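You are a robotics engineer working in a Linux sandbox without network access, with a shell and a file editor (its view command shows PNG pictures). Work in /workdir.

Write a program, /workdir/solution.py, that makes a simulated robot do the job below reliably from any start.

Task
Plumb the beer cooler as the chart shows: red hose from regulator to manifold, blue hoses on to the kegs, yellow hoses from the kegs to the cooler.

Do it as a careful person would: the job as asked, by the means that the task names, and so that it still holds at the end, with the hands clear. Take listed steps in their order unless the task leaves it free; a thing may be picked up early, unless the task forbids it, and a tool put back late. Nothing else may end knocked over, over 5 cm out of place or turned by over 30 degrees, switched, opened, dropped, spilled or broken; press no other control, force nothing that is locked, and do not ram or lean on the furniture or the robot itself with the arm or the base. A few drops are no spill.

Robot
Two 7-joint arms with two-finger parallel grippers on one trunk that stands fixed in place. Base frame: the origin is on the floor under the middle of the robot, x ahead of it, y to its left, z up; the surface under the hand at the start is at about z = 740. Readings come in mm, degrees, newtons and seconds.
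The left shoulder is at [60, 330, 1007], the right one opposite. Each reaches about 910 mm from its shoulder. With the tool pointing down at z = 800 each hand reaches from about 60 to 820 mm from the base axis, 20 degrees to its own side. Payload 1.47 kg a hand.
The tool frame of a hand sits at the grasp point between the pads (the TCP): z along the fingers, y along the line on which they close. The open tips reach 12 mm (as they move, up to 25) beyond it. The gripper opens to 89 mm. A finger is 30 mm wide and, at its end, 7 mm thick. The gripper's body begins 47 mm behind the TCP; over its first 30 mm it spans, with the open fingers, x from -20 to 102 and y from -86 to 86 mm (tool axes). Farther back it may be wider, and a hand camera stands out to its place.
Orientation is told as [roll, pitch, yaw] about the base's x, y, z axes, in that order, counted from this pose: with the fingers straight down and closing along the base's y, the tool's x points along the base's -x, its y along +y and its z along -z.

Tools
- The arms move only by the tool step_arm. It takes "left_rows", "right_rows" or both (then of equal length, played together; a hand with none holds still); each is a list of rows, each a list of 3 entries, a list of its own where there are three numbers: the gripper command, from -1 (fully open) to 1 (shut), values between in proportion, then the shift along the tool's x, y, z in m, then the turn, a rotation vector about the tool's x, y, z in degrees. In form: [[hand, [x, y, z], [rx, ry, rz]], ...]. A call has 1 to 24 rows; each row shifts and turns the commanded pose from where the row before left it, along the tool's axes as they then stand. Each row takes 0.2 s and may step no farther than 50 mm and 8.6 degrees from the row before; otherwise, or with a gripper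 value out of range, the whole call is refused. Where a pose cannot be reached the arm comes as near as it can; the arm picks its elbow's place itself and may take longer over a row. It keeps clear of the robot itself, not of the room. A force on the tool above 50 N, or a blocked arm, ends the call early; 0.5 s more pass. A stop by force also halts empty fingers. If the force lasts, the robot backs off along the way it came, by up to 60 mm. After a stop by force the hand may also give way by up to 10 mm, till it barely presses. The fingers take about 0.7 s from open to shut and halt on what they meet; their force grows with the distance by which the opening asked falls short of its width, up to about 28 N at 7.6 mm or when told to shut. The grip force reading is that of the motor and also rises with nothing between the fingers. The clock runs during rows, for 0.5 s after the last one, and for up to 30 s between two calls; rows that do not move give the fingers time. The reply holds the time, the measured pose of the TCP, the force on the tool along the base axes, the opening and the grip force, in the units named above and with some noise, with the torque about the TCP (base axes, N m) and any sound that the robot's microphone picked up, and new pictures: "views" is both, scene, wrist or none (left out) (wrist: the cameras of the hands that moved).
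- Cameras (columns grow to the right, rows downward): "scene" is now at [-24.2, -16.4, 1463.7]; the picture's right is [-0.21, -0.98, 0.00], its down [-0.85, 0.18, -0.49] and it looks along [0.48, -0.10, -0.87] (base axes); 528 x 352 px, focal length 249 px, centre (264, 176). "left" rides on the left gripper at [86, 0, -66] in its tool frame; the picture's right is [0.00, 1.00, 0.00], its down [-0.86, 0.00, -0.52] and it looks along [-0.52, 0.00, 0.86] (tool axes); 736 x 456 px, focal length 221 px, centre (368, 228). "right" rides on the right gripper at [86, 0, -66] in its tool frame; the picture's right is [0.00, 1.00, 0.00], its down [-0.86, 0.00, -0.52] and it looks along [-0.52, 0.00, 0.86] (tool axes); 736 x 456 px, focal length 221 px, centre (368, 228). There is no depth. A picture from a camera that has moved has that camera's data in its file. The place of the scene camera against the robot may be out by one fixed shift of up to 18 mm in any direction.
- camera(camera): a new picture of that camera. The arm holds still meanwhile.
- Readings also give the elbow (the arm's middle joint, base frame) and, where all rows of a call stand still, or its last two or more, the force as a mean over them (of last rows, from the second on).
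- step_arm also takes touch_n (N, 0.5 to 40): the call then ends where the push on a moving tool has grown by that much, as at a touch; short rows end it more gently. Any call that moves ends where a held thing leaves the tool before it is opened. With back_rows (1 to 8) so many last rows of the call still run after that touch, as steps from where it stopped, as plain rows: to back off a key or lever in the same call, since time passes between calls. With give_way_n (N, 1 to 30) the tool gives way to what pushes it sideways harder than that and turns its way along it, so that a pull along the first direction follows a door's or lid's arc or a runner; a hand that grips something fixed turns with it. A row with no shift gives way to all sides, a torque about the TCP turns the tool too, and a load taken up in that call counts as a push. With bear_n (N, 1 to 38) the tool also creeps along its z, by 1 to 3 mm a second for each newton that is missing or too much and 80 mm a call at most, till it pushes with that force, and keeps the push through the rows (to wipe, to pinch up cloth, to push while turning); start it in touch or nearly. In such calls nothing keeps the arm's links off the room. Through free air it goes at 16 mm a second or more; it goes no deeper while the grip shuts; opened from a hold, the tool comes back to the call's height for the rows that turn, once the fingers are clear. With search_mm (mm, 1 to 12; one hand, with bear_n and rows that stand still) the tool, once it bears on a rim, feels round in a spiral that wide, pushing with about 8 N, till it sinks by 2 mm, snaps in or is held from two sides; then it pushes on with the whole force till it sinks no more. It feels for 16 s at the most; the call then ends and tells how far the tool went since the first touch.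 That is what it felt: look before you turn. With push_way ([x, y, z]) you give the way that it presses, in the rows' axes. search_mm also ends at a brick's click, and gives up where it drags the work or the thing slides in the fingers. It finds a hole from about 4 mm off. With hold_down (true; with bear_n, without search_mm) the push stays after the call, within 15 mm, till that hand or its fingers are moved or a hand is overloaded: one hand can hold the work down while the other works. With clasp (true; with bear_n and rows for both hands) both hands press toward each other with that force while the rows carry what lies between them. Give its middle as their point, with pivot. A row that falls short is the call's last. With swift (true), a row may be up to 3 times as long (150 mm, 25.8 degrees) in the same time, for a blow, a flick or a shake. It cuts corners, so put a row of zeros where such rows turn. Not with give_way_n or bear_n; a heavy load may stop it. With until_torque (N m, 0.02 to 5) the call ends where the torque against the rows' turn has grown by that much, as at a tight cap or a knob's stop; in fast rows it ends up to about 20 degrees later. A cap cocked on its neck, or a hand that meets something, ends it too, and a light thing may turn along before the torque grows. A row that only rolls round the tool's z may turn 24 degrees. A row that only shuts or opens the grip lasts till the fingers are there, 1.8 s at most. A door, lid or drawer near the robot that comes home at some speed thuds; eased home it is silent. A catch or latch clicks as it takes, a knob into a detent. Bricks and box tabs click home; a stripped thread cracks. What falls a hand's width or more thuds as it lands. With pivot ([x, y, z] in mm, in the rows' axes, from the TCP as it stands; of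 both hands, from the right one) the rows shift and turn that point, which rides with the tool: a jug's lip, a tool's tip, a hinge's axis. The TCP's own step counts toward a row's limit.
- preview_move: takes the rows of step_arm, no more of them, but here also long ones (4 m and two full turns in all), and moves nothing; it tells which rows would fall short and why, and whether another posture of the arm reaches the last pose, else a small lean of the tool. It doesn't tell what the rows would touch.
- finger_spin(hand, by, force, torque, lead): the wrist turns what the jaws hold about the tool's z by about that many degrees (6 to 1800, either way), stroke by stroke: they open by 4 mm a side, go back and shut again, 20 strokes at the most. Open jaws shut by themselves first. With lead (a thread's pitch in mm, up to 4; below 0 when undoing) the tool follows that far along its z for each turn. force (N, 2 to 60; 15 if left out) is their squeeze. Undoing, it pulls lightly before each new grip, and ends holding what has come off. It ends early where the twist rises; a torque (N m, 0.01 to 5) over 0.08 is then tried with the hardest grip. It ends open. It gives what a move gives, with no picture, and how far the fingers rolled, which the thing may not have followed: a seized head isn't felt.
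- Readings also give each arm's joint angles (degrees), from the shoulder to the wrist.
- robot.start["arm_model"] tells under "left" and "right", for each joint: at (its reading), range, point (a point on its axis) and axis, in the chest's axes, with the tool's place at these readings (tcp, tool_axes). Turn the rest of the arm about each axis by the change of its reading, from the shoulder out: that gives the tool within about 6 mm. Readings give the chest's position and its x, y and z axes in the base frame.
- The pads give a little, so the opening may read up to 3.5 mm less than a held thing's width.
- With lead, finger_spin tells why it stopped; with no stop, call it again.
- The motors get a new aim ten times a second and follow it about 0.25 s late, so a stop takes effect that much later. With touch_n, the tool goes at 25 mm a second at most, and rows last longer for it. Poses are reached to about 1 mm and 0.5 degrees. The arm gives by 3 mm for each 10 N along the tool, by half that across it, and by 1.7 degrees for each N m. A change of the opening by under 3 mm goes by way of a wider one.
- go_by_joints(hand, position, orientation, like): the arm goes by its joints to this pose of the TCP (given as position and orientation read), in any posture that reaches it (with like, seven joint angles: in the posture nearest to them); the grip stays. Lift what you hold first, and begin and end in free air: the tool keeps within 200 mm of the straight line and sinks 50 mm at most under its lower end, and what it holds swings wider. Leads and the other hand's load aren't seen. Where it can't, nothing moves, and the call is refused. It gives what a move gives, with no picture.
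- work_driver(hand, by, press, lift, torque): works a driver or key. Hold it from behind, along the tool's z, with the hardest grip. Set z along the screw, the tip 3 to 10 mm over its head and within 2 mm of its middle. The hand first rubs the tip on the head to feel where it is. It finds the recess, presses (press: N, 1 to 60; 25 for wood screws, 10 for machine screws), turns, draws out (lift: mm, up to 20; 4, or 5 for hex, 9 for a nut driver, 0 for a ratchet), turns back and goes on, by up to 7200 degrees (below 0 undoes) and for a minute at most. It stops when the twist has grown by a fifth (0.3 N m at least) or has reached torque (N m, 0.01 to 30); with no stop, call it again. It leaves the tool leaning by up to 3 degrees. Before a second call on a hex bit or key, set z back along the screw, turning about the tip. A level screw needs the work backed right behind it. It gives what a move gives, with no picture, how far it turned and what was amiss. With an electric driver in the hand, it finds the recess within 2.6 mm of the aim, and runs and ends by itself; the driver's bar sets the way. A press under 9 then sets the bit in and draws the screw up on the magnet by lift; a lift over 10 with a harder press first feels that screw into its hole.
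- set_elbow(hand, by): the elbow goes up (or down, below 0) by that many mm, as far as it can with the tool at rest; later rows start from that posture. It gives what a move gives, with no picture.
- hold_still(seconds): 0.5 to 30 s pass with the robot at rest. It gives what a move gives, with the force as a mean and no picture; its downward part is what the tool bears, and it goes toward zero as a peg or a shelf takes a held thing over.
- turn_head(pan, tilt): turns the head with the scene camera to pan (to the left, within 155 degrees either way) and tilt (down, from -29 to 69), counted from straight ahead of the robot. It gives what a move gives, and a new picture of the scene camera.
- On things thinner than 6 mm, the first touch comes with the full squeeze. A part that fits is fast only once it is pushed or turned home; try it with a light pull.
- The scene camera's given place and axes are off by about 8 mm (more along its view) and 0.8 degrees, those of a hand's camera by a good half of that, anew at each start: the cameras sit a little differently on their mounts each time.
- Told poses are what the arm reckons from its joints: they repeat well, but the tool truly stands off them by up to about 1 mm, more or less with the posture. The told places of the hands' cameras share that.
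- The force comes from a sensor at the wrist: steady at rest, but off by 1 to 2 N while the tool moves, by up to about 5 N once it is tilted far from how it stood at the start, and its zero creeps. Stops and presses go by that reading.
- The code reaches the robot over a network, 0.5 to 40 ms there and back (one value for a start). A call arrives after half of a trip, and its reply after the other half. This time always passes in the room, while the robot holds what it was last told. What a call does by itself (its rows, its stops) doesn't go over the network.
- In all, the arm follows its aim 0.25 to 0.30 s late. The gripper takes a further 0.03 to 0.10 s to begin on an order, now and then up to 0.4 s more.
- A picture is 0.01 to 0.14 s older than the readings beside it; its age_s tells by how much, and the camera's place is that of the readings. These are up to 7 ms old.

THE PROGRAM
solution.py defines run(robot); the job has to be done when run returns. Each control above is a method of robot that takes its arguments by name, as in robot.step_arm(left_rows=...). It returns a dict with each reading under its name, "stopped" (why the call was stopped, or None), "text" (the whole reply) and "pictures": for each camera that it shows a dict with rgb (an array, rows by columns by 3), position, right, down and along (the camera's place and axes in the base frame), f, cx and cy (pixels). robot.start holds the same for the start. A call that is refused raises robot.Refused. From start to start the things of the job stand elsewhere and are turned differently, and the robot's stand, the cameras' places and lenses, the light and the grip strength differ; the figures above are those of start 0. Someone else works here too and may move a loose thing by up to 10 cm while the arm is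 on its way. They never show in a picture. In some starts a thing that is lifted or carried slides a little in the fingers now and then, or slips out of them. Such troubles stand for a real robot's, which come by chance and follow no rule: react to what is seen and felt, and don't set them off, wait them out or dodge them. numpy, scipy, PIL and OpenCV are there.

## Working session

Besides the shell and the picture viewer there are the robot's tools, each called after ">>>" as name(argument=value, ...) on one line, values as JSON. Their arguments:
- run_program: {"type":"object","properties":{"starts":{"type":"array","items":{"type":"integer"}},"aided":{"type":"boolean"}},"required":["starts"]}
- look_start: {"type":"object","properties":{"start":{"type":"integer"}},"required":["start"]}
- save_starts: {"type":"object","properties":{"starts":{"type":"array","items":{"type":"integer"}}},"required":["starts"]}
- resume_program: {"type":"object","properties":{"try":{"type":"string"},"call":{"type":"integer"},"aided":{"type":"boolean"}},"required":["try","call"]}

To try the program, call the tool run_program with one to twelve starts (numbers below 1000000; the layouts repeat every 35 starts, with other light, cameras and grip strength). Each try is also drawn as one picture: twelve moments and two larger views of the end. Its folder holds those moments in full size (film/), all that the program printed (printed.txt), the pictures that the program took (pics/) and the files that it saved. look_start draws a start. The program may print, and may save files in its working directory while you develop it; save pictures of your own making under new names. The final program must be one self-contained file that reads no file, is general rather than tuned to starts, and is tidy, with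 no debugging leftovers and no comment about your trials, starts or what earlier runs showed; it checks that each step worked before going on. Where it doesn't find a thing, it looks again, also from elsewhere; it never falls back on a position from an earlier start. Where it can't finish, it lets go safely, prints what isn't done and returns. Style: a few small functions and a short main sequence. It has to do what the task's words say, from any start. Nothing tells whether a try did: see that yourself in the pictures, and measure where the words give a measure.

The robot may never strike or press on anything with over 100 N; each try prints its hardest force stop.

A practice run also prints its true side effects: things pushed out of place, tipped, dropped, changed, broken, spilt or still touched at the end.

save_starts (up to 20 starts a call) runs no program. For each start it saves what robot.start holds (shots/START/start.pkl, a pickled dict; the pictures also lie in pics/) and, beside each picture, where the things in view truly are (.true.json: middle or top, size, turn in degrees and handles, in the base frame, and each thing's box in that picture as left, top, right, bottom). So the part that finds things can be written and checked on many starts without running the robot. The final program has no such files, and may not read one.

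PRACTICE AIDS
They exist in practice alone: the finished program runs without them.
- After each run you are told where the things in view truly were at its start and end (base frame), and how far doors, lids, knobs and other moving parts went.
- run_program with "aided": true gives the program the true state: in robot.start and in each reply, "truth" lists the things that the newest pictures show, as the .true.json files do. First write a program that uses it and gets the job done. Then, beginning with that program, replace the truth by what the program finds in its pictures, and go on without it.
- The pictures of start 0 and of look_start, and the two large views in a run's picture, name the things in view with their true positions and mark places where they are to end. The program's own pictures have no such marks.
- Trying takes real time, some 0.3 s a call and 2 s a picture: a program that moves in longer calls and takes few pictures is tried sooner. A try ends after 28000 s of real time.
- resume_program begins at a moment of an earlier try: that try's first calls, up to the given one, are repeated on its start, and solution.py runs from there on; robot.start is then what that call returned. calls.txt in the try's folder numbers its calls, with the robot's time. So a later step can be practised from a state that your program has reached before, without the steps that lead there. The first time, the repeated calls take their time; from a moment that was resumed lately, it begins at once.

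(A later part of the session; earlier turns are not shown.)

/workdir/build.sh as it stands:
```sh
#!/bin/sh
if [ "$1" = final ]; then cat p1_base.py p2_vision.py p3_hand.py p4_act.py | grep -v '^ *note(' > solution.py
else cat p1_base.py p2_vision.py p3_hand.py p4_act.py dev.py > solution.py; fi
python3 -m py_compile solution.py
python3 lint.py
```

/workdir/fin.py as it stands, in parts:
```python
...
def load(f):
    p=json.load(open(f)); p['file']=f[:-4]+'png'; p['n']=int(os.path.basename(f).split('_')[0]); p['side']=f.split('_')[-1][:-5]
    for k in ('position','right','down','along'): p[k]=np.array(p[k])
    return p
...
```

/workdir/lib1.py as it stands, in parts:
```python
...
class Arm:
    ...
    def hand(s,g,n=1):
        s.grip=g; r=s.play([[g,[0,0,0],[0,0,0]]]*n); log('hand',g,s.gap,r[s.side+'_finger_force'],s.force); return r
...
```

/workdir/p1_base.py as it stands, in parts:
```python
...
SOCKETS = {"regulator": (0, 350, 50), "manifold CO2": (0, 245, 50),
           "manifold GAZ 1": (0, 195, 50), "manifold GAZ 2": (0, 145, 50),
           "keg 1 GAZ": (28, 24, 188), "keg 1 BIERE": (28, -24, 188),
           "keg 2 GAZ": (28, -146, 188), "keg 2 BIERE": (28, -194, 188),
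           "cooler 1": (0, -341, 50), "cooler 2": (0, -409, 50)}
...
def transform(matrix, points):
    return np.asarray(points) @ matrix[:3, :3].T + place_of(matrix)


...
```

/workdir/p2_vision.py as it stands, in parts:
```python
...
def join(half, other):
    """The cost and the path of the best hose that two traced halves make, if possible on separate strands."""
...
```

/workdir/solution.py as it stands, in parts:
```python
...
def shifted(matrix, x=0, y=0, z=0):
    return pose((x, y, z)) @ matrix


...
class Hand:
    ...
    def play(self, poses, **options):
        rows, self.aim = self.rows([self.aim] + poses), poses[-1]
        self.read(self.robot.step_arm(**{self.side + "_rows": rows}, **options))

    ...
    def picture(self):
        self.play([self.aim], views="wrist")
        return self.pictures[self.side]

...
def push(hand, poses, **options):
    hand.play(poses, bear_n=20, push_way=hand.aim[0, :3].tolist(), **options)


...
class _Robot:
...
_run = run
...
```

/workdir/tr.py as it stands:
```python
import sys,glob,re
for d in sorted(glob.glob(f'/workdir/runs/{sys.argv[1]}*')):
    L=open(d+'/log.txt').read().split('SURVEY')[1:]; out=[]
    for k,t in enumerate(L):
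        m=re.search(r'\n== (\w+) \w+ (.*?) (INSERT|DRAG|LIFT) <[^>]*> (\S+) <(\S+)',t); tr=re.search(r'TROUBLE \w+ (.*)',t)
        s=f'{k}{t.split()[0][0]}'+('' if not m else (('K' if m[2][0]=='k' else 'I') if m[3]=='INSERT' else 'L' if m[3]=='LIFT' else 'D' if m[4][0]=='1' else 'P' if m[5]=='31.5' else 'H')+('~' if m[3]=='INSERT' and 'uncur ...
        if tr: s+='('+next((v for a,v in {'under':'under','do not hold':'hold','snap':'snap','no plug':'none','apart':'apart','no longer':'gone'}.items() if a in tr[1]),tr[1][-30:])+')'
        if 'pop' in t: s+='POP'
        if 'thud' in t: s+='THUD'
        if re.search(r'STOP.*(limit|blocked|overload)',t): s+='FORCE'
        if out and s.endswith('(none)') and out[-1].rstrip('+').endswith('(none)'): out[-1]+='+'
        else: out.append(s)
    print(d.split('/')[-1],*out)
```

>>> run_program(starts=[154,139,146,124,129,133,169,141,107,121], aided=true)

```text
start 154: the program ran to its end; ended at 1734 s after 611 calls; force stops 0; side effects: none; picture: runs/025_start154/film.png
truly, at the start (base frame, mm): red hose middle [416.0, 279.0, 744.0]; red hose plug middle [468.0, 167.0, 748.0], turned 152.0 degrees; red hose plug middle [503.0, 191.0, 748.0], turned -173.0 degrees; blue hose middle [492.0, 208.0, 746.0]; blue hose plug middle [440.0, 63.0, 748.0], turned 157.0 degrees; blue hose plug middle [480.0, 51.0, 748.0], turned -8.0 degrees; blue hose middle [251.0, 208.0, 743.0]; blue hose plug middle [301.0, 57.0, 748.0], turned -154.0 degrees; blue hose plug middle [339.0, 76.0, 748.0], turned -154.0 degrees; yellow hose middle [411.0, -243.0, 746.0]; yellow hose plug middle [472.0, -93.0, 748.0], turned -27.0 degrees; yellow hose plug middle [505.0, -119.0, 748.0], turned -28.0 degrees;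 yellow hose middle [396.0, -211.0, 749.0]; yellow hose plug middle [320.0, -72.0, 748.0], turned -150.0 degrees; yellow hose plug middle [357.0, -63.0, 749.0], turned -136.0 degrees
truly, at the end (base frame, mm): red hose middle [420.0, 346.0, 769.0]; red hose plug middle [538.0, 295.0, 790.0], turned 86.0 degrees; red hose plug middle [538.0, 400.0, 790.0], turned 90.0 degrees; blue hose middle [430.0, 116.0, 809.0]; blue hose plug middle [566.0, 74.0, 928.0], turned -93.0 degrees; blue hose plug middle [538.0, 245.0, 790.0], turned 90.0 degrees; blue hose middle [445.0, 37.0, 838.0]; blue hose plug middle [538.0, 195.0, 790.0], turned 88.0 degrees; blue hose plug middle [566.0, -96.0, 928.0], turned -97.0 degrees; yellow hose middle [428.0, -213.0, 821.0]; yellow hose plug middle [538.0, -359.0, 790.0], turned -90.0 degrees; yellow hose plug middle [566.0, -144.0, 928.0], turned 93.0 degrees; yellow hose middle [433.0, -134.0, 823.0]; yellow hose plug middle [536.0, -291.0, 790.0], turned 83.0 degrees; yellow hose plug middle [565.0, 25.0, 928.0], turned 118.0 degrees
Looking again for blue: the hoses cannot be told apart.
Looking again for blue: no plug can be taken.
Looking again for blue: no plug can be taken.
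Looking again for blue: no plug can be taken.
Looking again for blue: something is under the fingers.
All five hoses are plugged in as the chart shows.

start 139: the program ran to its end; ended at 1288 s after 459 calls; force stops 0; side effects: none; picture: runs/025_start139/film.png
truly, at the start (base frame, mm): red hose middle [518.0, 185.0, 744.0]; red hose plug middle [450.0, 84.0, 748.0], turned -18.0 degrees; red hose plug middle [487.0, 63.0, 748.0], turned 129.0 degrees; blue hose middle [463.0, -10.0, 744.0]; blue hose plug middle [505.0, -123.0, 748.0], turned 77.0 degrees; blue hose plug middle [542.0, -143.0, 748.0], turned 110.0 degrees; blue hose middle [333.0, 178.0, 744.0]; blue hose plug middle [311.0, 21.0, 748.0], turned 153.0 degrees; blue hose plug middle [353.0, 21.0, 748.0], turned 37.0 degrees; yellow hose middle [384.0, -315.0, 747.0]; yellow hose plug middle [437.0, -168.0, 748.0], turned -35.0 degrees; yellow hose plug middle [505.0, -216.0, 750.0], turned -140.0 degrees; yellow hose middle [373.0, -371.0, 745.0]; yellow hose plug middle [237.0, -253.0, 748.0], turned -170.0 degrees; yellow hose plug middle [440.0, -204.0, 749.0], turned -122.0 degrees
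truly, at the end (base frame, mm): red hose middle [421.0, 241.0, 768.0]; red hose plug middle [538.0, 195.0, 790.0], turned -91.0 degrees; red hose plug middle [538.0, 300.0, 790.0], turned -102.0 degrees; blue hose middle [476.0, -93.0, 810.0]; blue hose plug middle [538.0, 95.0, 790.0], turned 92.0 degrees; blue hose plug middle [566.0, -196.0, 928.0], turned 89.0 degrees; blue hose middle [420.0, 25.0, 818.0]; blue hose plug middle [566.0, -26.0, 928.0], turned -95.0 degrees; blue hose plug middle [538.0, 145.0, 790.0], turned 90.0 degrees; yellow hose middle [444.0, -212.0, 813.0]; yellow hose plug middle [538.0, -391.0, 790.0], turned -93.0 degrees; yellow hose plug middle [566.0, -74.0, 928.0], turned 91.0 degrees; yellow hose middle [425.0, -320.0, 813.0]; yellow hose plug middle [566.0, -244.0, 928.0], turned -73.0 degrees; yellow hose plug middle [538.0, -459.0, 790.0], turned 90.0 degrees
Looking again for blue: something is under the fingers.
All five hoses are plugged in as the chart shows.

start 146: the program ran to its end; ended at 1501 s after 549 calls; force stops 0; side effects: none; picture: runs/025_start146/film.png
truly, at the start (base frame, mm): red hose middle [355.0, 249.0, 744.0]; red hose plug middle [405.0, 137.0, 748.0], turned 80.0 degrees; red hose plug middle [436.0, 155.0, 748.0], turned -174.0 degrees; blue hose middle [294.0, 297.0, 746.0]; blue hose plug middle [290.0, 138.0, 748.0], turned 178.0 degrees; blue hose plug middle [337.0, 144.0, 748.0], turned -138.0 degrees; blue hose middle [281.0, 118.0, 744.0]; blue hose plug middle [292.0, -12.0, 748.0], turned 19.0 degrees; blue hose plug middle [330.0, -29.0, 748.0], turned 54.0 degrees; yellow hose middle [348.0, -289.0, 745.0]; yellow hose plug middle [391.0, -139.0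, 748.0], turned -24.0 degrees; yellow hose plug middle [412.0, -144.0, 748.0], turned -17.0 degrees; yellow hose middle [294.0, -323.0, 745.0]; yellow hose plug middle [281.0, -166.0, 748.0], turned 7.0 degrees; yellow hose plug middle [298.0, -166.0, 748.0], turned -92.0 degrees
truly, at the end (base frame, mm): red hose middle [370.0, 296.0, 769.0]; red hose plug middle [488.0, 245.0, 790.0], turned 93.0 degrees; red hose plug middle [488.0, 350.0, 790.0], turned 90.0 degrees; blue hose middle [369.0, 75.0, 820.0]; blue hose plug middle [516.0, 24.0, 928.0], turned 111.0 degrees; blue hose plug middle [488.0, 195.0, 790.0], turned 89.0 degrees; blue hose middle [413.0, -28.0, 810.0]; blue hose plug middle [488.0, 145.0, 790.0], turned 90.0 degrees; blue hose plug middle [516.0, -146.0, 928.0], turned 99.0 degrees; yellow hose middle [385.0, -163.0, 817.0]; yellow hose plug middle [516.0, -24.0, 928.0], turned -83.0 degrees; yellow hose plug middle [488.0, -341.0, 790.0], turned -93.0 degrees; yellow hose middle [374.0, -271.0, 815.0]; yellow hose plug middle [516.0, -194.0, 928.0], turned -50.0 degrees; yellow hose plug middle [488.0, -409.0, 790.0], turned 90.0 degrees
Looking again for yellow: something is under the fingers.
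Looking again for yellow: something is under the fingers.
All five hoses are plugged in as the chart shows.

start 124: the program ran to its end; ended at 1362 s after 529 calls; force stops 0; side effects: none; picture: runs/025_start124/film.png
truly, at the start (base frame, mm): red hose middle [347.0, 190.0, 746.0]; red hose plug middle [381.0, 67.0, 748.0], turned 9.0 degrees; red hose plug middle [457.0, 118.0, 748.0], turned 47.0 degrees; blue hose middle [339.0, 50.0, 744.0]; blue hose plug middle [342.0, -104.0, 748.0], turned -173.0 degrees; blue hose plug middle [390.0, -105.0, 748.0], turned 175.0 degrees; blue hose middle [222.0, 39.0, 744.0]; blue hose plug middle [240.0, -119.0, 748.0], turned 174.0 degrees; blue hose plug middle [281.0, -108.0, 748.0], turned 53.0 degrees; yellow hose middle [330.0, -377.0, 745.0]; yellow hose plug middle [373.0, -227.0, 748.0], turned -22.0 degrees; yellow hose plug middle [390.0, -230.0, 748.0], turned -18.0 degrees; yellow hose middle [266.0, -393.0, 750.0]; yellow hose plug middle [186.0, -259.0, 749.0], turned 16.0 degrees; yellow hose plug middle [231.0, -241.0, 748.0], turned 10.0 degrees
truly, at the end (base frame, mm): red hose middle [370.0, 196.0, 768.0]; red hose plug middle [488.0, 145.0, 790.0], turned 92.0 degrees; red hose plug middle [488.0, 250.0, 790.0], turned 90.0 degrees; blue hose middle [383.0, -122.0, 816.0]; blue hose plug middle [516.0, -246.0, 928.0], turned -99.0 degrees; blue hose plug middle [488.0, 45.0, 790.0], turned 95.0 degrees; blue hose middle [369.0, -25.0, 820.0]; blue hose plug middle [516.0, -76.0, 928.0], turned -97.0 degrees; blue hose plug middle [488.0, 95.0, 790.0], turned 89.0 degrees; yellow hose middle [385.0, -262.0, 816.0]; yellow hose plug middle [516.0, -124.0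, 928.0], turned -84.0 degrees; yellow hose plug middle [488.0, -441.0, 790.0], turned -89.0 degrees; yellow hose middle [373.0, -375.0, 822.0]; yellow hose plug middle [488.0, -509.0, 790.0], turned -90.0 degrees; yellow hose plug middle [516.0, -294.0, 928.0], turned 144.0 degrees
All five hoses are plugged in as the chart shows.

start 129: the program ran to its end; ended at 1877 s after 665 calls; force stops 0; side effects: none; picture: runs/025_start129/film.png
truly, at the start (base frame, mm): red hose middle [454.0, 289.0, 744.0]; red hose plug middle [411.0, 172.0, 748.0], turned 108.0 degrees; red hose plug middle [453.0, 165.0, 748.0], turned 155.0 degrees; blue hose middle [355.0, 151.0, 745.0]; blue hose plug middle [404.0, 0.0, 748.0], turned -158.0 degrees; blue hose plug middle [439.0, 18.0, 748.0], turned -155.0 degrees; blue hose middle [355.0, 261.0, 746.0]; blue hose plug middle [241.0, 148.0, 749.0], turned -101.0 degrees; blue hose plug middle [295.0, 112.0, 749.0], turned -81.0 degrees; yellow hose middle [410.0, -221.0, 744.0]; yellow hose plug middle [467.0, -73.0, 748.0], turned 16.0 degrees; yellow hose plug middle [497.0, -89.0, 748.0], turned 32.0 degrees; yellow hose middle [393.0, -277.0, 747.0]; yellow hose plug middle [272.0, -176.0, 748.0], turned -93.0 degrees; yellow hose plug middle [293.0, -157.0, 748.0], turned -44.0 degrees
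truly, at the end (base frame, mm): red hose middle [370.0, 297.0, 769.0]; red hose plug middle [488.0, 245.0, 790.0], turned 57.0 degrees; red hose plug middle [488.0, 350.0, 790.0], turned 90.0 degrees; blue hose middle [368.0, 79.0, 826.0]; blue hose plug middle [488.0, 195.0, 790.0], turned -91.0 degrees; blue hose plug middle [516.0, 24.0, 928.0], turned -73.0 degrees; blue hose middle [379.0, -21.0, 815.0]; blue hose plug middle [516.0, -146.0, 927.0], turned 126.0 degrees; blue hose plug middle [488.0, 144.0, 790.0], turned 92.0 degrees; yellow hose middle [374.0, -270.0, 816.0]; yellow hose plug middle [516.0, -194.0, 928.0], turned -62.0 degrees; yellow hose plug middle [488.0, -409.0, 790.0], turned 89.0 degrees; yellow hose middle [377.0, -161.0, 824.0]; yellow hose plug middle [514.0, -24.0, 928.0], turned -75.0 degrees; yellow hose plug middle [486.0, -340.0, 790.0], turned -93.0 degrees
Looking again for yellow: something is under the fingers.
Looking again for yellow: something is under the fingers.
Looking again for yellow: the grasp did not take.
Looking again for yellow: something is under the fingers.
Looking again for yellow: something is under the fingers.
Looking again for yellow: something is under the fingers.
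All five hoses are plugged in as the chart shows.

start 133: the program ran to its end; ended at 1074 s after 390 calls; force stops 0; side effects: none; picture: runs/025_start133/film.png
truly, at the start (base frame, mm): red hose middle [499.0, 350.0, 744.0]; red hose plug middle [510.0, 226.0, 748.0], turned 16.0 degrees; red hose plug middle [550.0, 237.0, 748.0], turned 130.0 degrees; blue hose middle [540.0, 123.0, 757.0]; blue hose plug middle [531.0, -21.0, 748.0], turned 179.0 degrees; blue hose plug middle [575.0, -20.0, 748.0], turned 1.0 degrees; blue hose middle [395.0, 270.0, 744.0]; blue hose plug middle [335.0, 123.0, 748.0], turned 139.0 degrees; blue hose plug middle [376.0, 113.0, 748.0], turned 22.0 degrees; yellow hose middle [392.0, -145.0, 748.0]; yellow hose plug middle [416.0, 8.0, 749.0], turned -144.0 degrees; yellow hose plug middle [469.0, -8.0, 748.0], turned 151.0 degrees; yellow hose middle [380.0, -238.0, 748.0]; yellow hose plug middle [302.0, -107.0, 750.0], turned -2.0 degrees; yellow hose plug middle [337.0, -87.0, 748.0], turned 25.0 degrees
truly, at the end (base frame, mm): red hose middle [470.0, 347.0, 769.0]; red hose plug middle [588.0, 295.0, 790.0], turned 55.0 degrees; red hose plug middle [588.0, 400.0, 790.0], turned 87.0 degrees; blue hose middle [483.0, 28.0, 819.0]; blue hose plug middle [616.0, -96.0, 928.0], turned -92.0 degrees; blue hose plug middle [588.0, 195.0, 790.0], turned 90.0 degrees; blue hose middle [469.0, 125.0, 820.0]; blue hose plug middle [616.0, 74.0, 928.0], turned 130.0 degrees; blue hose plug middle [588.0, 245.0, 790.0], turned 89.0 degrees; yellow hose middle [472.0, -225.0, 823.0]; yellow hose plug middle [588.0, -359.0, 790.0], turned -90.0 degrees; yellow hose plug middle [616.0, -144.0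, 928.0], turned -92.0 degrees; yellow hose middle [484.0, -116.0, 828.0]; yellow hose plug middle [588.0, -291.0, 790.0], turned -91.0 degrees; yellow hose plug middle [616.0, 26.0, 928.0], turned -98.0 degrees
All five hoses are plugged in as the chart shows.

start 169: the program ran to its end; ended at 1545 s after 585 calls; force stops 0; side effects: none; picture: runs/025_start169/film.png
truly, at the start (base frame, mm): red hose middle [456.0, 283.0, 744.0]; red hose plug middle [424.0, 164.0, 748.0], turned 19.0 degrees; red hose plug middle [465.0, 160.0, 748.0], turned 137.0 degrees; blue hose middle [398.0, 228.0, 744.0]; blue hose plug middle [345.0, 92.0, 748.0], turned 22.0 degrees; blue hose plug middle [379.0, 68.0, 748.0], turned 119.0 degrees; blue hose middle [266.0, 132.0, 744.0]; blue hose plug middle [212.0, -17.0, 748.0], turned 141.0 degrees; blue hose plug middle [253.0, -26.0, 748.0], turned 24.0 degrees; yellow hose middle [345.0, -180.0, 745.0]; yellow hose plug middle [354.0, -19.0, 748.0], turned 171.0 degrees; yellow hose plug middle [405.0, -34.0, 748.0], turned 165.0 degrees; yellow hose middle [345.0, -272.0, 747.0]; yellow hose plug middle [262.0, -133.0, 748.0], turned -162.0 degrees; yellow hose plug middle [321.0, -115.0, 748.0], turned -142.0 degrees
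truly, at the end (base frame, mm): red hose middle [370.0, 298.0, 775.0]; red hose plug middle [488.0, 350.0, 790.0], turned -92.0 degrees; red hose plug middle [488.0, 245.0, 790.0], turned -85.0 degrees; blue hose middle [388.0, -38.0, 816.0]; blue hose plug middle [516.0, -145.0, 928.0], turned 176.0 degrees; blue hose plug middle [487.0, 145.0, 790.0], turned 91.0 degrees; blue hose middle [369.0, 75.0, 819.0]; blue hose plug middle [516.0, 24.0, 928.0], turned 174.0 degrees; blue hose plug middle [488.0, 195.0, 790.0], turned 90.0 degrees; yellow hose middle [388.0, -161.0, 818.0]; yellow hose plug middle [516.0, -24.0, 928.0], turned 85.0 degrees; yellow hose plug middle [488.0, -341.0, 790.0], turned 89.0 degrees; yellow hose middle [373.0, -275.0, 821.0]; yellow hose plug middle [488.0, -409.0, 790.0], turned -91.0 degrees; yellow hose plug middle [516.0, -194.0, 928.0], turned 99.0 degrees
Looking again for yellow: something is under the fingers.
Looking again for yellow: something is under the fingers.
Looking again for yellow: something is under the fingers.
All five hoses are plugged in as the chart shows.

start 141: the program ran to its end; ended at 1345 s after 498 calls; force stops 0; side effects: none; picture: runs/025_start141/film.png
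truly, at the start (base frame, mm): red hose middle [397.0, 165.0, 746.0]; red hose plug middle [445.0, 52.0, 748.0], turned -147.0 degrees; red hose plug middle [475.0, 68.0, 748.0], turned -151.0 degrees; blue hose middle [366.0, 263.0, 746.0]; blue hose plug middle [273.0, 132.0, 749.0], turned -126.0 degrees; blue hose plug middle [349.0, 100.0, 749.0], turned -52.0 degrees; blue hose middle [297.0, 189.0, 749.0]; blue hose plug middle [323.0, 37.0, 749.0], turned -106.0 degrees; blue hose plug middle [372.0, 54.0, 753.0], turned 119.0 degrees; yellow hose middle [462.0, -204.0, 744.0]; yellow hose plug middle [423.0, -69.0, 748.0], turned 149.0 degrees; yellow hose plug middle [458.0, -46.0, 748.0], turned 63.0 degrees; yellow hose middle [286.0, -275.0, 744.0]; yellow hose plug middle [260.0, -118.0, 748.0], turned 26.0 degrees; yellow hose plug middle [302.0, -117.0, 748.0], turned 126.0 degrees
truly, at the end (base frame, mm): red hose middle [370.0, 297.0, 768.0]; red hose plug middle [488.0, 245.0, 790.0], turned -91.0 degrees; red hose plug middle [488.0, 350.0, 790.0], turned 91.0 degrees; blue hose middle [376.0, 74.0, 815.0]; blue hose plug middle [488.0, 195.0, 790.0], turned -90.0 degrees; blue hose plug middle [516.0, 24.0, 928.0], turned -84.0 degrees; blue hose middle [387.0, -22.0, 818.0]; blue hose plug middle [488.0, 145.0, 790.0], turned -89.0 degrees; blue hose plug middle [516.0, -146.0, 928.0], turned -52.0 degrees; yellow hose middle [392.0, -153.0, 826.0]; yellow hose plug middle [516.0, -24.0, 928.0], turned -85.0 degrees; yellow hose middle [370.0, -275.0, 820.0]; yellow hose plug middle [516.0, -194.0, 928.0], turned 88.0 degrees; yellow hose plug middle [488.0, -409.0, 790.0], turned -84.0 degrees
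Looking again for red: the plug sits badly in the fingers.
Looking again for yellow: something is under the fingers.
Looking again for yellow: something is under the fingers.
All five hoses are plugged in as the chart shows.

start 107: the program ran to its end; ended at 1287 s after 467 calls; force stops 0; side effects: none; picture: runs/025_start107/film.png
truly, at the start (base frame, mm): red hose middle [449.0, 302.0, 745.0]; red hose plug middle [386.0, 198.0, 749.0], turned -98.0 degrees; red hose plug middle [427.0, 178.0, 748.0], turned 38.0 degrees; blue hose middle [403.0, 140.0, 747.0]; blue hose plug middle [344.0, -5.0, 748.0], turned 6.0 degrees; blue hose plug middle [385.0, -17.0, 748.0], turned -15.0 degrees; blue hose middle [351.0, 248.0, 746.0]; blue hose plug middle [236.0, 137.0, 748.0], turned -40.0 degrees; blue hose plug middle [270.0, 115.0, 748.0], turned -38.0 degrees; yellow hose middle [450.0, -253.0, 744.0]; yellow hose plug middle [421.0, -111.0, 748.0], turned 133.0 degrees; yellow hose plug middle [459.0, -93.0, 748.0], turned 52.0 degrees; yellow hose middle [295.0, -234.0, 744.0]; yellow hose plug middle [259.0, -80.0, 748.0], turned 30.0 degrees; yellow hose plug middle [301.0, -76.0, 748.0], turned 130.0 degrees
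truly, at the end (base frame, mm): red hose middle [370.0, 294.0, 769.0]; red hose plug middle [488.0, 245.0, 790.0], turned -67.0 degrees; red hose plug middle [488.0, 350.0, 790.0], turned 89.0 degrees; blue hose middle [385.0, -26.0, 810.0]; blue hose plug middle [516.0, -146.0, 928.0], turned 94.0 degrees; blue hose plug middle [488.0, 145.0, 790.0], turned 90.0 degrees; blue hose middle [366.0, 75.0, 824.0]; blue hose plug middle [516.0, 24.0, 928.0], turned 90.0 degrees; blue hose plug middle [488.0, 195.0, 790.0], turned 90.0 degrees; yellow hose middle [391.0, -153.0, 825.0]; yellow hose plug middle [516.0, -24.0, 928.0], turned -87.0 degrees; yellow hose plug middle [488.0, -341.0, 790.0], turned 90.0 degrees; yellow hose middle [375.0, -270.0, 813.0]; yellow hose plug middle [516.0, -194.0, 928.0], turned 80.0 degrees; yellow hose plug middle [488.0, -409.0, 790.0], turned 90.0 degrees
Looking again for blue: the arm fell short.
Looking again for yellow: no plug can be taken.
All five hoses are plugged in as the chart shows.

start 121: the program ran to its end; ended at 1671 s after 627 calls; force stops 0; side effects: none; picture: runs/025_start121/film.png
truly, at the start (base frame, mm): red hose middle [378.0, 247.0, 745.0]; red hose plug middle [400.0, 125.0, 754.0], turned 123.0 degrees; red hose plug middle [458.0, 148.0, 750.0], turned 44.0 degrees; blue hose middle [307.0, 59.0, 750.0]; blue hose plug middle [376.0, -81.0, 748.0], turned -141.0 degrees; blue hose plug middle [411.0, -58.0, 748.0], turned -151.0 degrees; blue hose middle [389.0, 128.0, 745.0]; blue hose plug middle [284.0, 9.0, 748.0], turned -35.0 degrees; blue hose plug middle [319.0, -14.0, 748.0], turned -34.0 degrees; yellow hose middle [455.0, -272.0, 744.0]; yellow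 hose plug middle [480.0, -116.0, 748.0], turned 8.0 degrees; yellow hose plug middle [520.0, -128.0, 748.0], turned 107.0 degrees; yellow hose middle [359.0, -350.0, 744.0]; yellow hose plug middle [329.0, -195.0, 748.0], turned 28.0 degrees; yellow hose plug middle [371.0, -192.0, 748.0], turned 127.0 degrees
truly, at the end (base frame, mm): red hose middle [420.0, 230.0, 776.0]; red hose plug middle [538.0, 195.0, 790.0], turned -88.0 degrees; red hose plug middle [538.0, 299.0, 790.0], turned -88.0 degrees; blue hose middle [430.0, -75.0, 820.0]; blue hose plug middle [566.0, -196.0, 927.0], turned -106.0 degrees; blue hose plug middle [538.0, 94.0, 790.0], turned 92.0 degrees; blue hose middle [423.0, 94.0, 826.0]; blue hose plug middle [538.0, 145.0, 790.0], turned -89.0 degrees; blue hose plug middle [566.0, -26.0, 927.0], turned 80.0 degrees; yellow hose middle [441.0, -209.0, 814.0]; yellow hose plug middle [566.0, -74.0, 928.0], turned 89.0 degrees; yellow hose plug middle [538.0, -391.0, 790.0], turned 90.0 degrees; yellow hose middle [424.0, -321.0, 816.0]; yellow hose plug middle [566.0, -244.0, 928.0], turned 70.0 degrees; yellow hose plug middle [538.0, -459.0, 790.0], turned 90.0 degrees
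Looking again for red: something is under the fingers.
Looking again for red: something is under the fingers.
Looking again for red: something is under the fingers.
Looking again for red: something is under the fingers.
Looking again for red: something is under the fingers.
Looking again for red: something is under the fingers.
Looking again for red: something is under the fingers.
All five hoses are plugged in as the chart shows.
```

```bash
cd /workdir && cp solution.py v/sol_025dev.py && cp p4_act.py v/p4_025.py && cp p2_vision.py v/p2_025.py && cp p1_base.py v/p1_025.py
python3 tr.py 025 | sed 's/025_start//' | cut -c1-260; cat > t_out.py <<'E'
from off import *
for run in sorted(os.path.basename(d) for a in sys.argv[1:] for d in glob.glob('runs/'+a+'*')):
    V=pickle.load(open(f'runs/{run}/views.pkl','rb')); last={}; o=[]
    for p in V:
        for x in p['truth'] or []:
            if 'plug' in x['name']:
                c=transform(p['frame'],x['centre'])
                for s,q in SOCKETS.items():
                    if norm(c-q-(-12,0,0))<9:
                        d=round(x['centre'][0]-(round(inv(p['frame'])[0,3]/50)*50+q[0]-12),1)
                        if abs(d-last.get(s,0))>.45: o.append(f"#{p['n']} {s} {d}"); last[s]=d
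                        last.setdefault(s,0)
    print(run[:3],run[9:],len(last),'; '.join(o)[:420])
E
python3 t_out.py 025
```

```text
107 0rI 1rH 2rI 3r 4bK 5bI(the arm fell short) 6bI 7bH 8bK 9bI 10b 11y(none) 12yH 13yK 14yI 15yK 16yI 17y 18r 19b 20y
121 0rI 1rH(under) 2rH(under) 3rH(under) 4rH(under) 5rH(under) 6rH(under) 7rI(under) 8rIPOP 9rH 10rI 11r 12bH 13bK 14bI 15bH 16bKTHUD 17bI 18b 19yK 20yH 21yD 22yI 23yK 24yI 25y 26r 27b 28y
124 0rI 1rH 2rI 3r 4bI 5bK 6bK 7bI 8b 9yH 10yI 11yH 12yK 13yH 14yK 15yD 16yD 17yI 18y 19r 20b 21y
129 0rI 1rI 2r 3bK 4bH 5bI 6bH 7bK 8bI 9b 10yK(under) 11yK(under) 12yI 13yK 14yH 15yH(the grasp did not take) 16yK(under) 17yH(under) 18yK(under) 19yH 20yH 21yK 22yD 23yD 24yI 25y 26r 27b 28y
133 0rI 1rI 2r 3bK 4bI 5bK 6bI 7b 8yK 9yI 10yH 11yK 12yI 13y 14r 15b 16y
139 0rI 1rI 2r 3bI 4bH(under) 5bH 6bK 7bK 8bI 9b 10yH 11yH 12yI 13yK 14yK 15yI 16y 17r 18b 19y
141 0rI 1rI(plug sits badly in the fingers) 2rI 3r 4bK 5bI 6bK 7bI 8b 9yH 10yH 11yK 12yH 13yI 14yK(under) 15yK(under) 16yI 17yK 18y 19r 20b 21y
146 0rI 1rI 2r 3bK 4bI 5bK 6bI 7b 8yH 9yI 10yK 11yH 12yH 13yK 14yD 15yI(under) 16yI(under) 17yH 18yH 19yI 20y 21r 22b 23y
154 0rI 1rH 2rH 3rI 4r 5bK 6b(apart) 7bI 8b(none)++ 11bI(under) 12bKPOP 13bH 14bK 15bI 16b 17yI 18yHTHUD 19yK 20yH 21yK 22yH 23yH 24yI 25y 26r 27b 28y
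169 0rH 1rI 2rI 3r 4bK 5bH 6bI 7bK 8bI 9b 10yK(under) 11yK(under) 12yH(under) 13yH 14yD 15yK 16yH 17yI 18yK 19yD 20yI 21y 22r 23b 24y
025 107 10 #154 keg 2 GAZ 1.0; #183 keg 2 GAZ 0.0
025 121 10 
025 124 10 
025 129 10 #410 keg 1 BIERE -1.0; #410 cooler 1 -1.0; #492 keg 1 BIERE -2.0; #492 cooler 1 -2.0
025 133 10 
025 139 10 
025 141 10 
025 146 10 
025 154 10 #477 cooler 1 -1.0; #503 keg 2 BIERE 1.0; #525 keg 2 BIERE 0.0; #525 cooler 1 -2.0; #525 keg 1 BIERE -1.0
025 169 10 #354 manifold GAZ 2 -1.0
```

```bash
cd /workdir && python3 story3.py 025_154:17-20 025_139:10-14 025_124:9-11 025_129:12-14 025_133:8-9 025_146:8-10 025_169:13-16
```

```text
(no output)
```

View /workdir/v/m.png

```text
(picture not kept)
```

```bash
cd /workdir && python3 t_out.py 021 020 | awk 'NF>3' | cut -c1-400; grep -n -i 'pop' runs/025_start121/log.txt runs/025_start154/log.txt | cut -c1-200
```

```text
020 36 10 #419 cooler 1 1.0; #437 cooler 1 0.0
020 49 9 #203 keg 1 GAZ 1.0; #220 keg 1 GAZ 0.0
021 73 10 #429 cooler 1 1.0; #456 cooler 1 0.0
021 75 10 #416 manifold GAZ 2 1.0; #452 manifold GAZ 2 0.0
021 81 10 #537 cooler 1 1.0; #561 cooler 1 0.0
021 83 10 #157 keg 2 GAZ 1.0; #176 keg 2 GAZ 0.0
021 86 10 #160 manifold GAZ 2 1.0; #359 manifold GAZ 2 0.0
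021 94 10 #561 keg 1 GAZ -1.0; #561 keg 1 BIERE -1.0; #561 keg 2 BIERE -1.0
runs/025_start121/log.txt:290:   #209 t492 L 6 <-44.5 351.0 97.7|0.1 -0.1 179.2> F [0.2, -0.2, -1.3] gap 15.5 J [-64, 69, 22] HEARD pop
runs/025_start154/log.txt:388:   #276 t747 L 7 <-18.1 -145.9 236.7|-0.1 0.0 -179.9> F [0.1, -0.6, -0.8] gap 16.1 J [10, 55, 59] HEARD pop
```

```bash
cd /workdir && awk '/#39[0-9] |#40[0-6] |#47[5-9] |#48[0-8] /' runs/025_start129/log.txt | grep -v preview | cut -c1-125 | sed 's/ J \[.*\]//'; cat > t_x.py <<'E'
import re,glob,numpy as np,collections
D=collections.defaultdict(list)
for f in sorted(glob.glob('runs/02[125]_*/log.txt')):
    for l in open(f):
        m=re.match(r' holds (.*?) <(\S+) .*> \[(\S+)\]',l)
        if m: D[m[1]].append(float(m[2]))
for k,v in D.items(): print(k,len(v),np.quantile(v,[0,.02,.16,.5,.84,.98,1]).round(1))
E
python3 t_x.py; for s in 'keg 1 BIERE' 'cooler 1'; do for r in 129 154; do grep "holds $s" runs/025_start$r/log.txt | sed 's/.*<//; s/ .*//' | tr '\n' ' '; echo; done; done
```

```text
   #390 t1104 R 1 views <-194.8 -297.2 254.8|0.1 14.9 -180.0> F [-0.2, -0.1, 0.4] gap 0.0
   #391 t1106 R 8 <-195.5 -106.7 255.1|0.2 14.9 -180.0> F [-0.4, 0.0, 0.4] gap 0.0
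   #392 t1106 R 1 views <-195.6 -106.6 255.0|0.1 14.9 -180.0> F [-0.2, -0.3, 0.2] gap 0.0
   #393 t1108 R 6 <-70.0 -36.2 255.4|0.0 0.0 -180.0> F [-0.7, -0.4, 0.0] gap 0.0
   #394 t1109 R 1 views <-70.2 -36.4 255.3|-0.1 0.0 -180.0> F [-0.9, -0.2, 0.2] gap 0.0
   #396 t1124 R 15 <-184.9 -163.4 94.9|-0.2 -0.2 -100.7> F [-0.3, -0.3, 0.0] gap 0.0
   #397 t1125 R 1 views <-184.5 -163.2 95.2|0.0 0.0 -100.8> F [-0.2, -0.7, 0.4] gap 0.0
   #398 t1128 R 2 touch_n <-183.0 -148.1 51.2|0.0 0.0 -100.8> F [0.8, -0.7, 1.2] gap 0.0
   #399 t1128 R 1 <-182.7 -148.0 51.6|0.1 0.0 -100.8> F [1.6, 0.1, 1.4] gap 20.4
   #400 t1130 R 6 touch_n <-182.6 -146.6 26.2|0.2 0.4 -101.0> F [2.4, 1.1, 3.6] gap 21.5
   #401 t1132 R 1 <-182.2 -146.3 25.8|0.4 0.3 -101.0> F [2.6, 1.2, 4.5] gap 20.7
   #402 t1133 R 1 <-182.5 -145.7 26.3|0.4 0.4 -101.1> F [2.0, 0.6, 2.4] gap 24.4
   #403 t1140 R 23 touch_n <-181.4 -149.9 158.2|0.2 0.1 -101.0> F [3.4, -5.2, -2.6] gap 24.1 STOP stopped in
   #404 t1147 R 24 touch_n <-192.0 -192.8 64.5|0.7 0.9 -101.2> F [0.3, 1.1, 1.2] gap 19.6 STOP stopped in ro
   #405 t1157 R 24 touch_n <-204.5 -264.0 233.1|0.4 0.3 -100.9> F [-0.3, -0.3, -0.2] gap 19.6
   #406 t1159 R 2 touch_n <-205.2 -263.6 255.0|0.3 0.4 -100.9> F [-0.2, -0.2, 0.1] gap 19.6
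   #476 t1397 R 23 <-95.3 -194.6 95.5|0.0 0.0 51.5> F [-0.7, -0.6, 0.6] gap 0.0
   #477 t1398 R 1 views <-95.7 -194.7 95.4|-0.1 -0.2 51.6> F [-0.6, -0.4, 0.6] gap 0.0
   #478 t1400 R 2 touch_n <-105.4 -206.7 51.1|0.1 0.2 55.4> F [-0.3, -0.2, 0.4] gap 0.0
   #479 t1402 R 1 <-105.4 -206.7 51.1|0.1 0.1 55.9> F [-0.5, 0.1, 0.2] gap 20.0
   #480 t1403 R 6 touch_n <-106.3 -206.0 25.4|0.1 0.2 56.0> F [-0.4, -0.1, -0.1] gap 20.0
   #481 t1404 R 1 <-106.4 -205.9 25.4|-0.4 -0.1 56.0> F [-0.8, 0.3, 0.4] gap 5.5
   #482 t1410 R 24 touch_n <-186.1 -177.1 55.1|-0.3 0.3 83.7> F [0.0, -0.1, 0.0] gap 5.5
   #483 t1411 R 11 touch_n <-198.7 -170.2 57.1|-0.2 -0.4 90.4> F [4.0, -1.2, 1.0] gap 5.5 STOP stopped in ro
   #484 t1413 R 6 touch_n <-193.6 -166.9 39.3|-0.4 -1.0 90.0> F [4.0, -0.1, 2.2] gap 5.5 STOP stopped in row
   #485 t1415 R 1 <-189.1 -165.6 42.2|-0.5 -1.1 90.2> F [5.9, -2.0, 2.7] gap 18.5
   #486 t1422 R 22 touch_n <-193.5 -169.7 170.6|-0.5 -0.9 90.1> F [5.4, -1.7, -2.0] gap 18.5 STOP stopped in
   #487 t1428 R 24 touch_n <-189.3 -123.3 77.9|-0.3 -0.9 90.0> F [5.0, -2.1, 1.4] gap 18.5 STOP stopped in r
   #488 t1430 R 24 touch_n <-188.2 -112.4 78.8|-0.3 -1.3 90.3> F [5.7, -5.0, 0.6] gap 18.5 STOP stopped in r
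regulator 119 [-1.2 -0.8 -0.1  0.2  0.6  1.   1.1]
manifold CO2 85 [-0.9 -0.8 -0.2  0.3  0.6  0.8  0.8]
manifold GAZ 2 179 [-1.8 -0.6 -0.1  0.4  0.7  0.9  1.9]
keg 2 GAZ 203 [-0.8 -0.5  0.4  0.7  1.2  1.5  4.5]
keg 1 GAZ 112 [-0.8 -0.2  0.4  0.8  1.2  1.4  1.5]
manifold GAZ 1 67 [-0.8 -0.5 -0.1  0.4  0.7  0.9  0.9]
keg 1 BIERE 276 [-1.  -0.7  0.4  1.   1.4  2.6  2.7]
cooler 1 203 [-2.1 -1.9 -0.1  0.9  1.8  3.1  4.3]
keg 2 BIERE 132 [-0.6 -0.1  0.5  1.2  1.8  3.1  3.2]
cooler 2 86 [-1.3 -1.   0.2  1.1  1.9  3.2  4.4]
1.3 0.8 0.3 0.3 0.2 0.5 -0.7 -0.6 -0.7 -0.9 -0.9 -0.8 -1.0 
2.1 1.3 1.4 1.3 1.6 1.5 1.5 
0.9 0.8 0.0 -0.3 -0.3 -0.6 -0.2 -1.6 -1.7 -1.5 -1.7 -0.9 -1.4 -1.6 
4.2 4.2 4.3 2.9 2.9 2.5 2.5 2.2 2.2 
```

```bash
cd /workdir && awk '/#489 |#49[01] /' runs/025_start129/log.txt | cut -c1-140; ./build.sh && cat >> solution.py <<'E'

_insert = insert
class _Done(BaseException): pass
def insert(hand, grasp):
    _insert(hand, grasp)
    def depth():
        hand.picture()
        T = [transform(hand.frame, t['centre']) for t in _S['truth'] if 'red hose plug' in t['name']]
        q = min(T, key=lambda c: norm(c - SOCKETS[grasp.job.socket])); return round(q[0] + 12, 1)
    for out in (1, 2, 3, 5, 8, 20):
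        home, o = hand.aim, []
        d0 = depth()
        for k in range(26):
            hand.sounds = ''; hand.play([shifted(hand.aim, x=-1)] * 2); d = depth() - d0; o.append(f'{d:.0f}{hand.sounds}')
            if d <= -out + .3: break
        hand.sounds = ''; push(hand, [hand.aim] * 12)
        print(out, ' '.join(o), '| push:', hand.sounds, depth())
    raise _Done
def run(robot):
    try: _run(_Robot(robot))
    except _Done: pass
E
```

```text
   #489 t1433 R 17 <-213.9 -478.3 290.3|0.3 0.2 -180.0> F [-0.4, 0.0, 0.3] gap 19.6 J [54, -41, 24]
   #490 t1438 R go_by_joints <-208.7 -480.6 290.3|-0.2 0.0 -179.9> F [-0.1, -0.3, 0.3] gap 19.6 J [-126, 137, 23]
   #491 t1441 R 8 <-70.1 -349.5 254.4|0.1 0.1 -179.9> F [0.1, -0.9, 0.3] gap 0.0 J [-99, 120, 38]
```

>>> run_program(starts=[90], aided=true)

```text
start 90: the program ran to its end; ended at 349 s after 280 calls; force stops 0; side effects: none; picture: runs/026_start90/film.png
truly, at the start (base frame, mm): red hose middle [460.0, 190.0, 744.0]; red hose plug middle [391.0, 93.0, 749.0], turned 6.0 degrees; red hose plug middle [424.0, 69.0, 748.0], turned 27.0 degrees; blue hose middle [346.0, 125.0, 744.0]; blue hose plug middle [393.0, -12.0, 748.0], turned 135.0 degrees; blue hose plug middle [434.0, -8.0, 748.0], turned 165.0 degrees; blue hose middle [221.0, 279.0, 744.0]; blue hose plug middle [252.0, 123.0, 748.0], turned -174.0 degrees; blue hose plug middle [292.0, 137.0, 748.0], turned 103.0 degrees; yellow hose middle [418.0, -280.0, 744.0]; yellow hose plug middle [352.0, -136.0, 748.0], turned 42.0 degrees; yellow hose plug middle [392.0, -124.0, 748.0], turned 141.0 degrees; yellow hose middle [248.0, -171.0, 744.0]; yellow hose plug middle [224.0, -14.0, 748.0], turned 26.0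 degrees; yellow hose plug middle [266.0, -13.0, 748.0], turned 125.0 degrees
truly, at the end (base frame, mm): red hose middle [351.0, 310.0, 755.0]; red hose plug middle [443.0, 216.0, 748.0], turned -134.0 degrees; red hose plug middle [482.0, 350.0, 789.0], turned 131.0 degrees; blue hose middle [344.0, 123.0, 744.0]; blue hose plug middle [393.0, -13.0, 748.0], turned 179.0 degrees; blue hose plug middle [434.0, -8.0, 748.0], turned 132.0 degrees; blue hose middle [221.0, 279.0, 744.0]; blue hose plug middle [252.0, 123.0, 748.0], turned -174.0 degrees; blue hose plug middle [292.0, 137.0, 748.0], turned 147.0 degrees; yellow hose middle [418.0, -280.0, 744.0]; yellow hose plug middle [352.0, -136.0, 748.0], turned 42.0 degrees; yellow hose plug middle [392.0, -124.0, 748.0], turned 141.0 degrees; yellow hose middle [248.0, -171.0, 744.0]; yellow hose plug middle [224.0, -14.0, 748.0], turned 26.0 degrees; yellow hose plug middle [266.0, -13.0, 748.0], turned 125.0 degrees
1 0 0 0 0 0 -1 | push:  1.7
2 -1 -1 -1 -1 -1 -1 -1 -1 -1 -1 -1 -1 -1 -2 | push:  0.7
3 0 0 0 0 0 0 0 0 0 0 0 0 0 0 -1 -2 -3 | push:  0.7
5 0 0 0 0 0 0 0 0 0 0 0 0 0 0 0 -1 -7 | push:  -3.3
8 0 0 0 0 0 0 0 0 0 0 0 0 0 0 -1 -4 -7pop -8 | push:  -3.3
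20 0 0 0 0 0 0 0 0 0 0 0 0 -1 -5 -5 -8 -9 -10 -11 -12 -13 -14 -15 -16 -17 -18 | push:  -4.3
```

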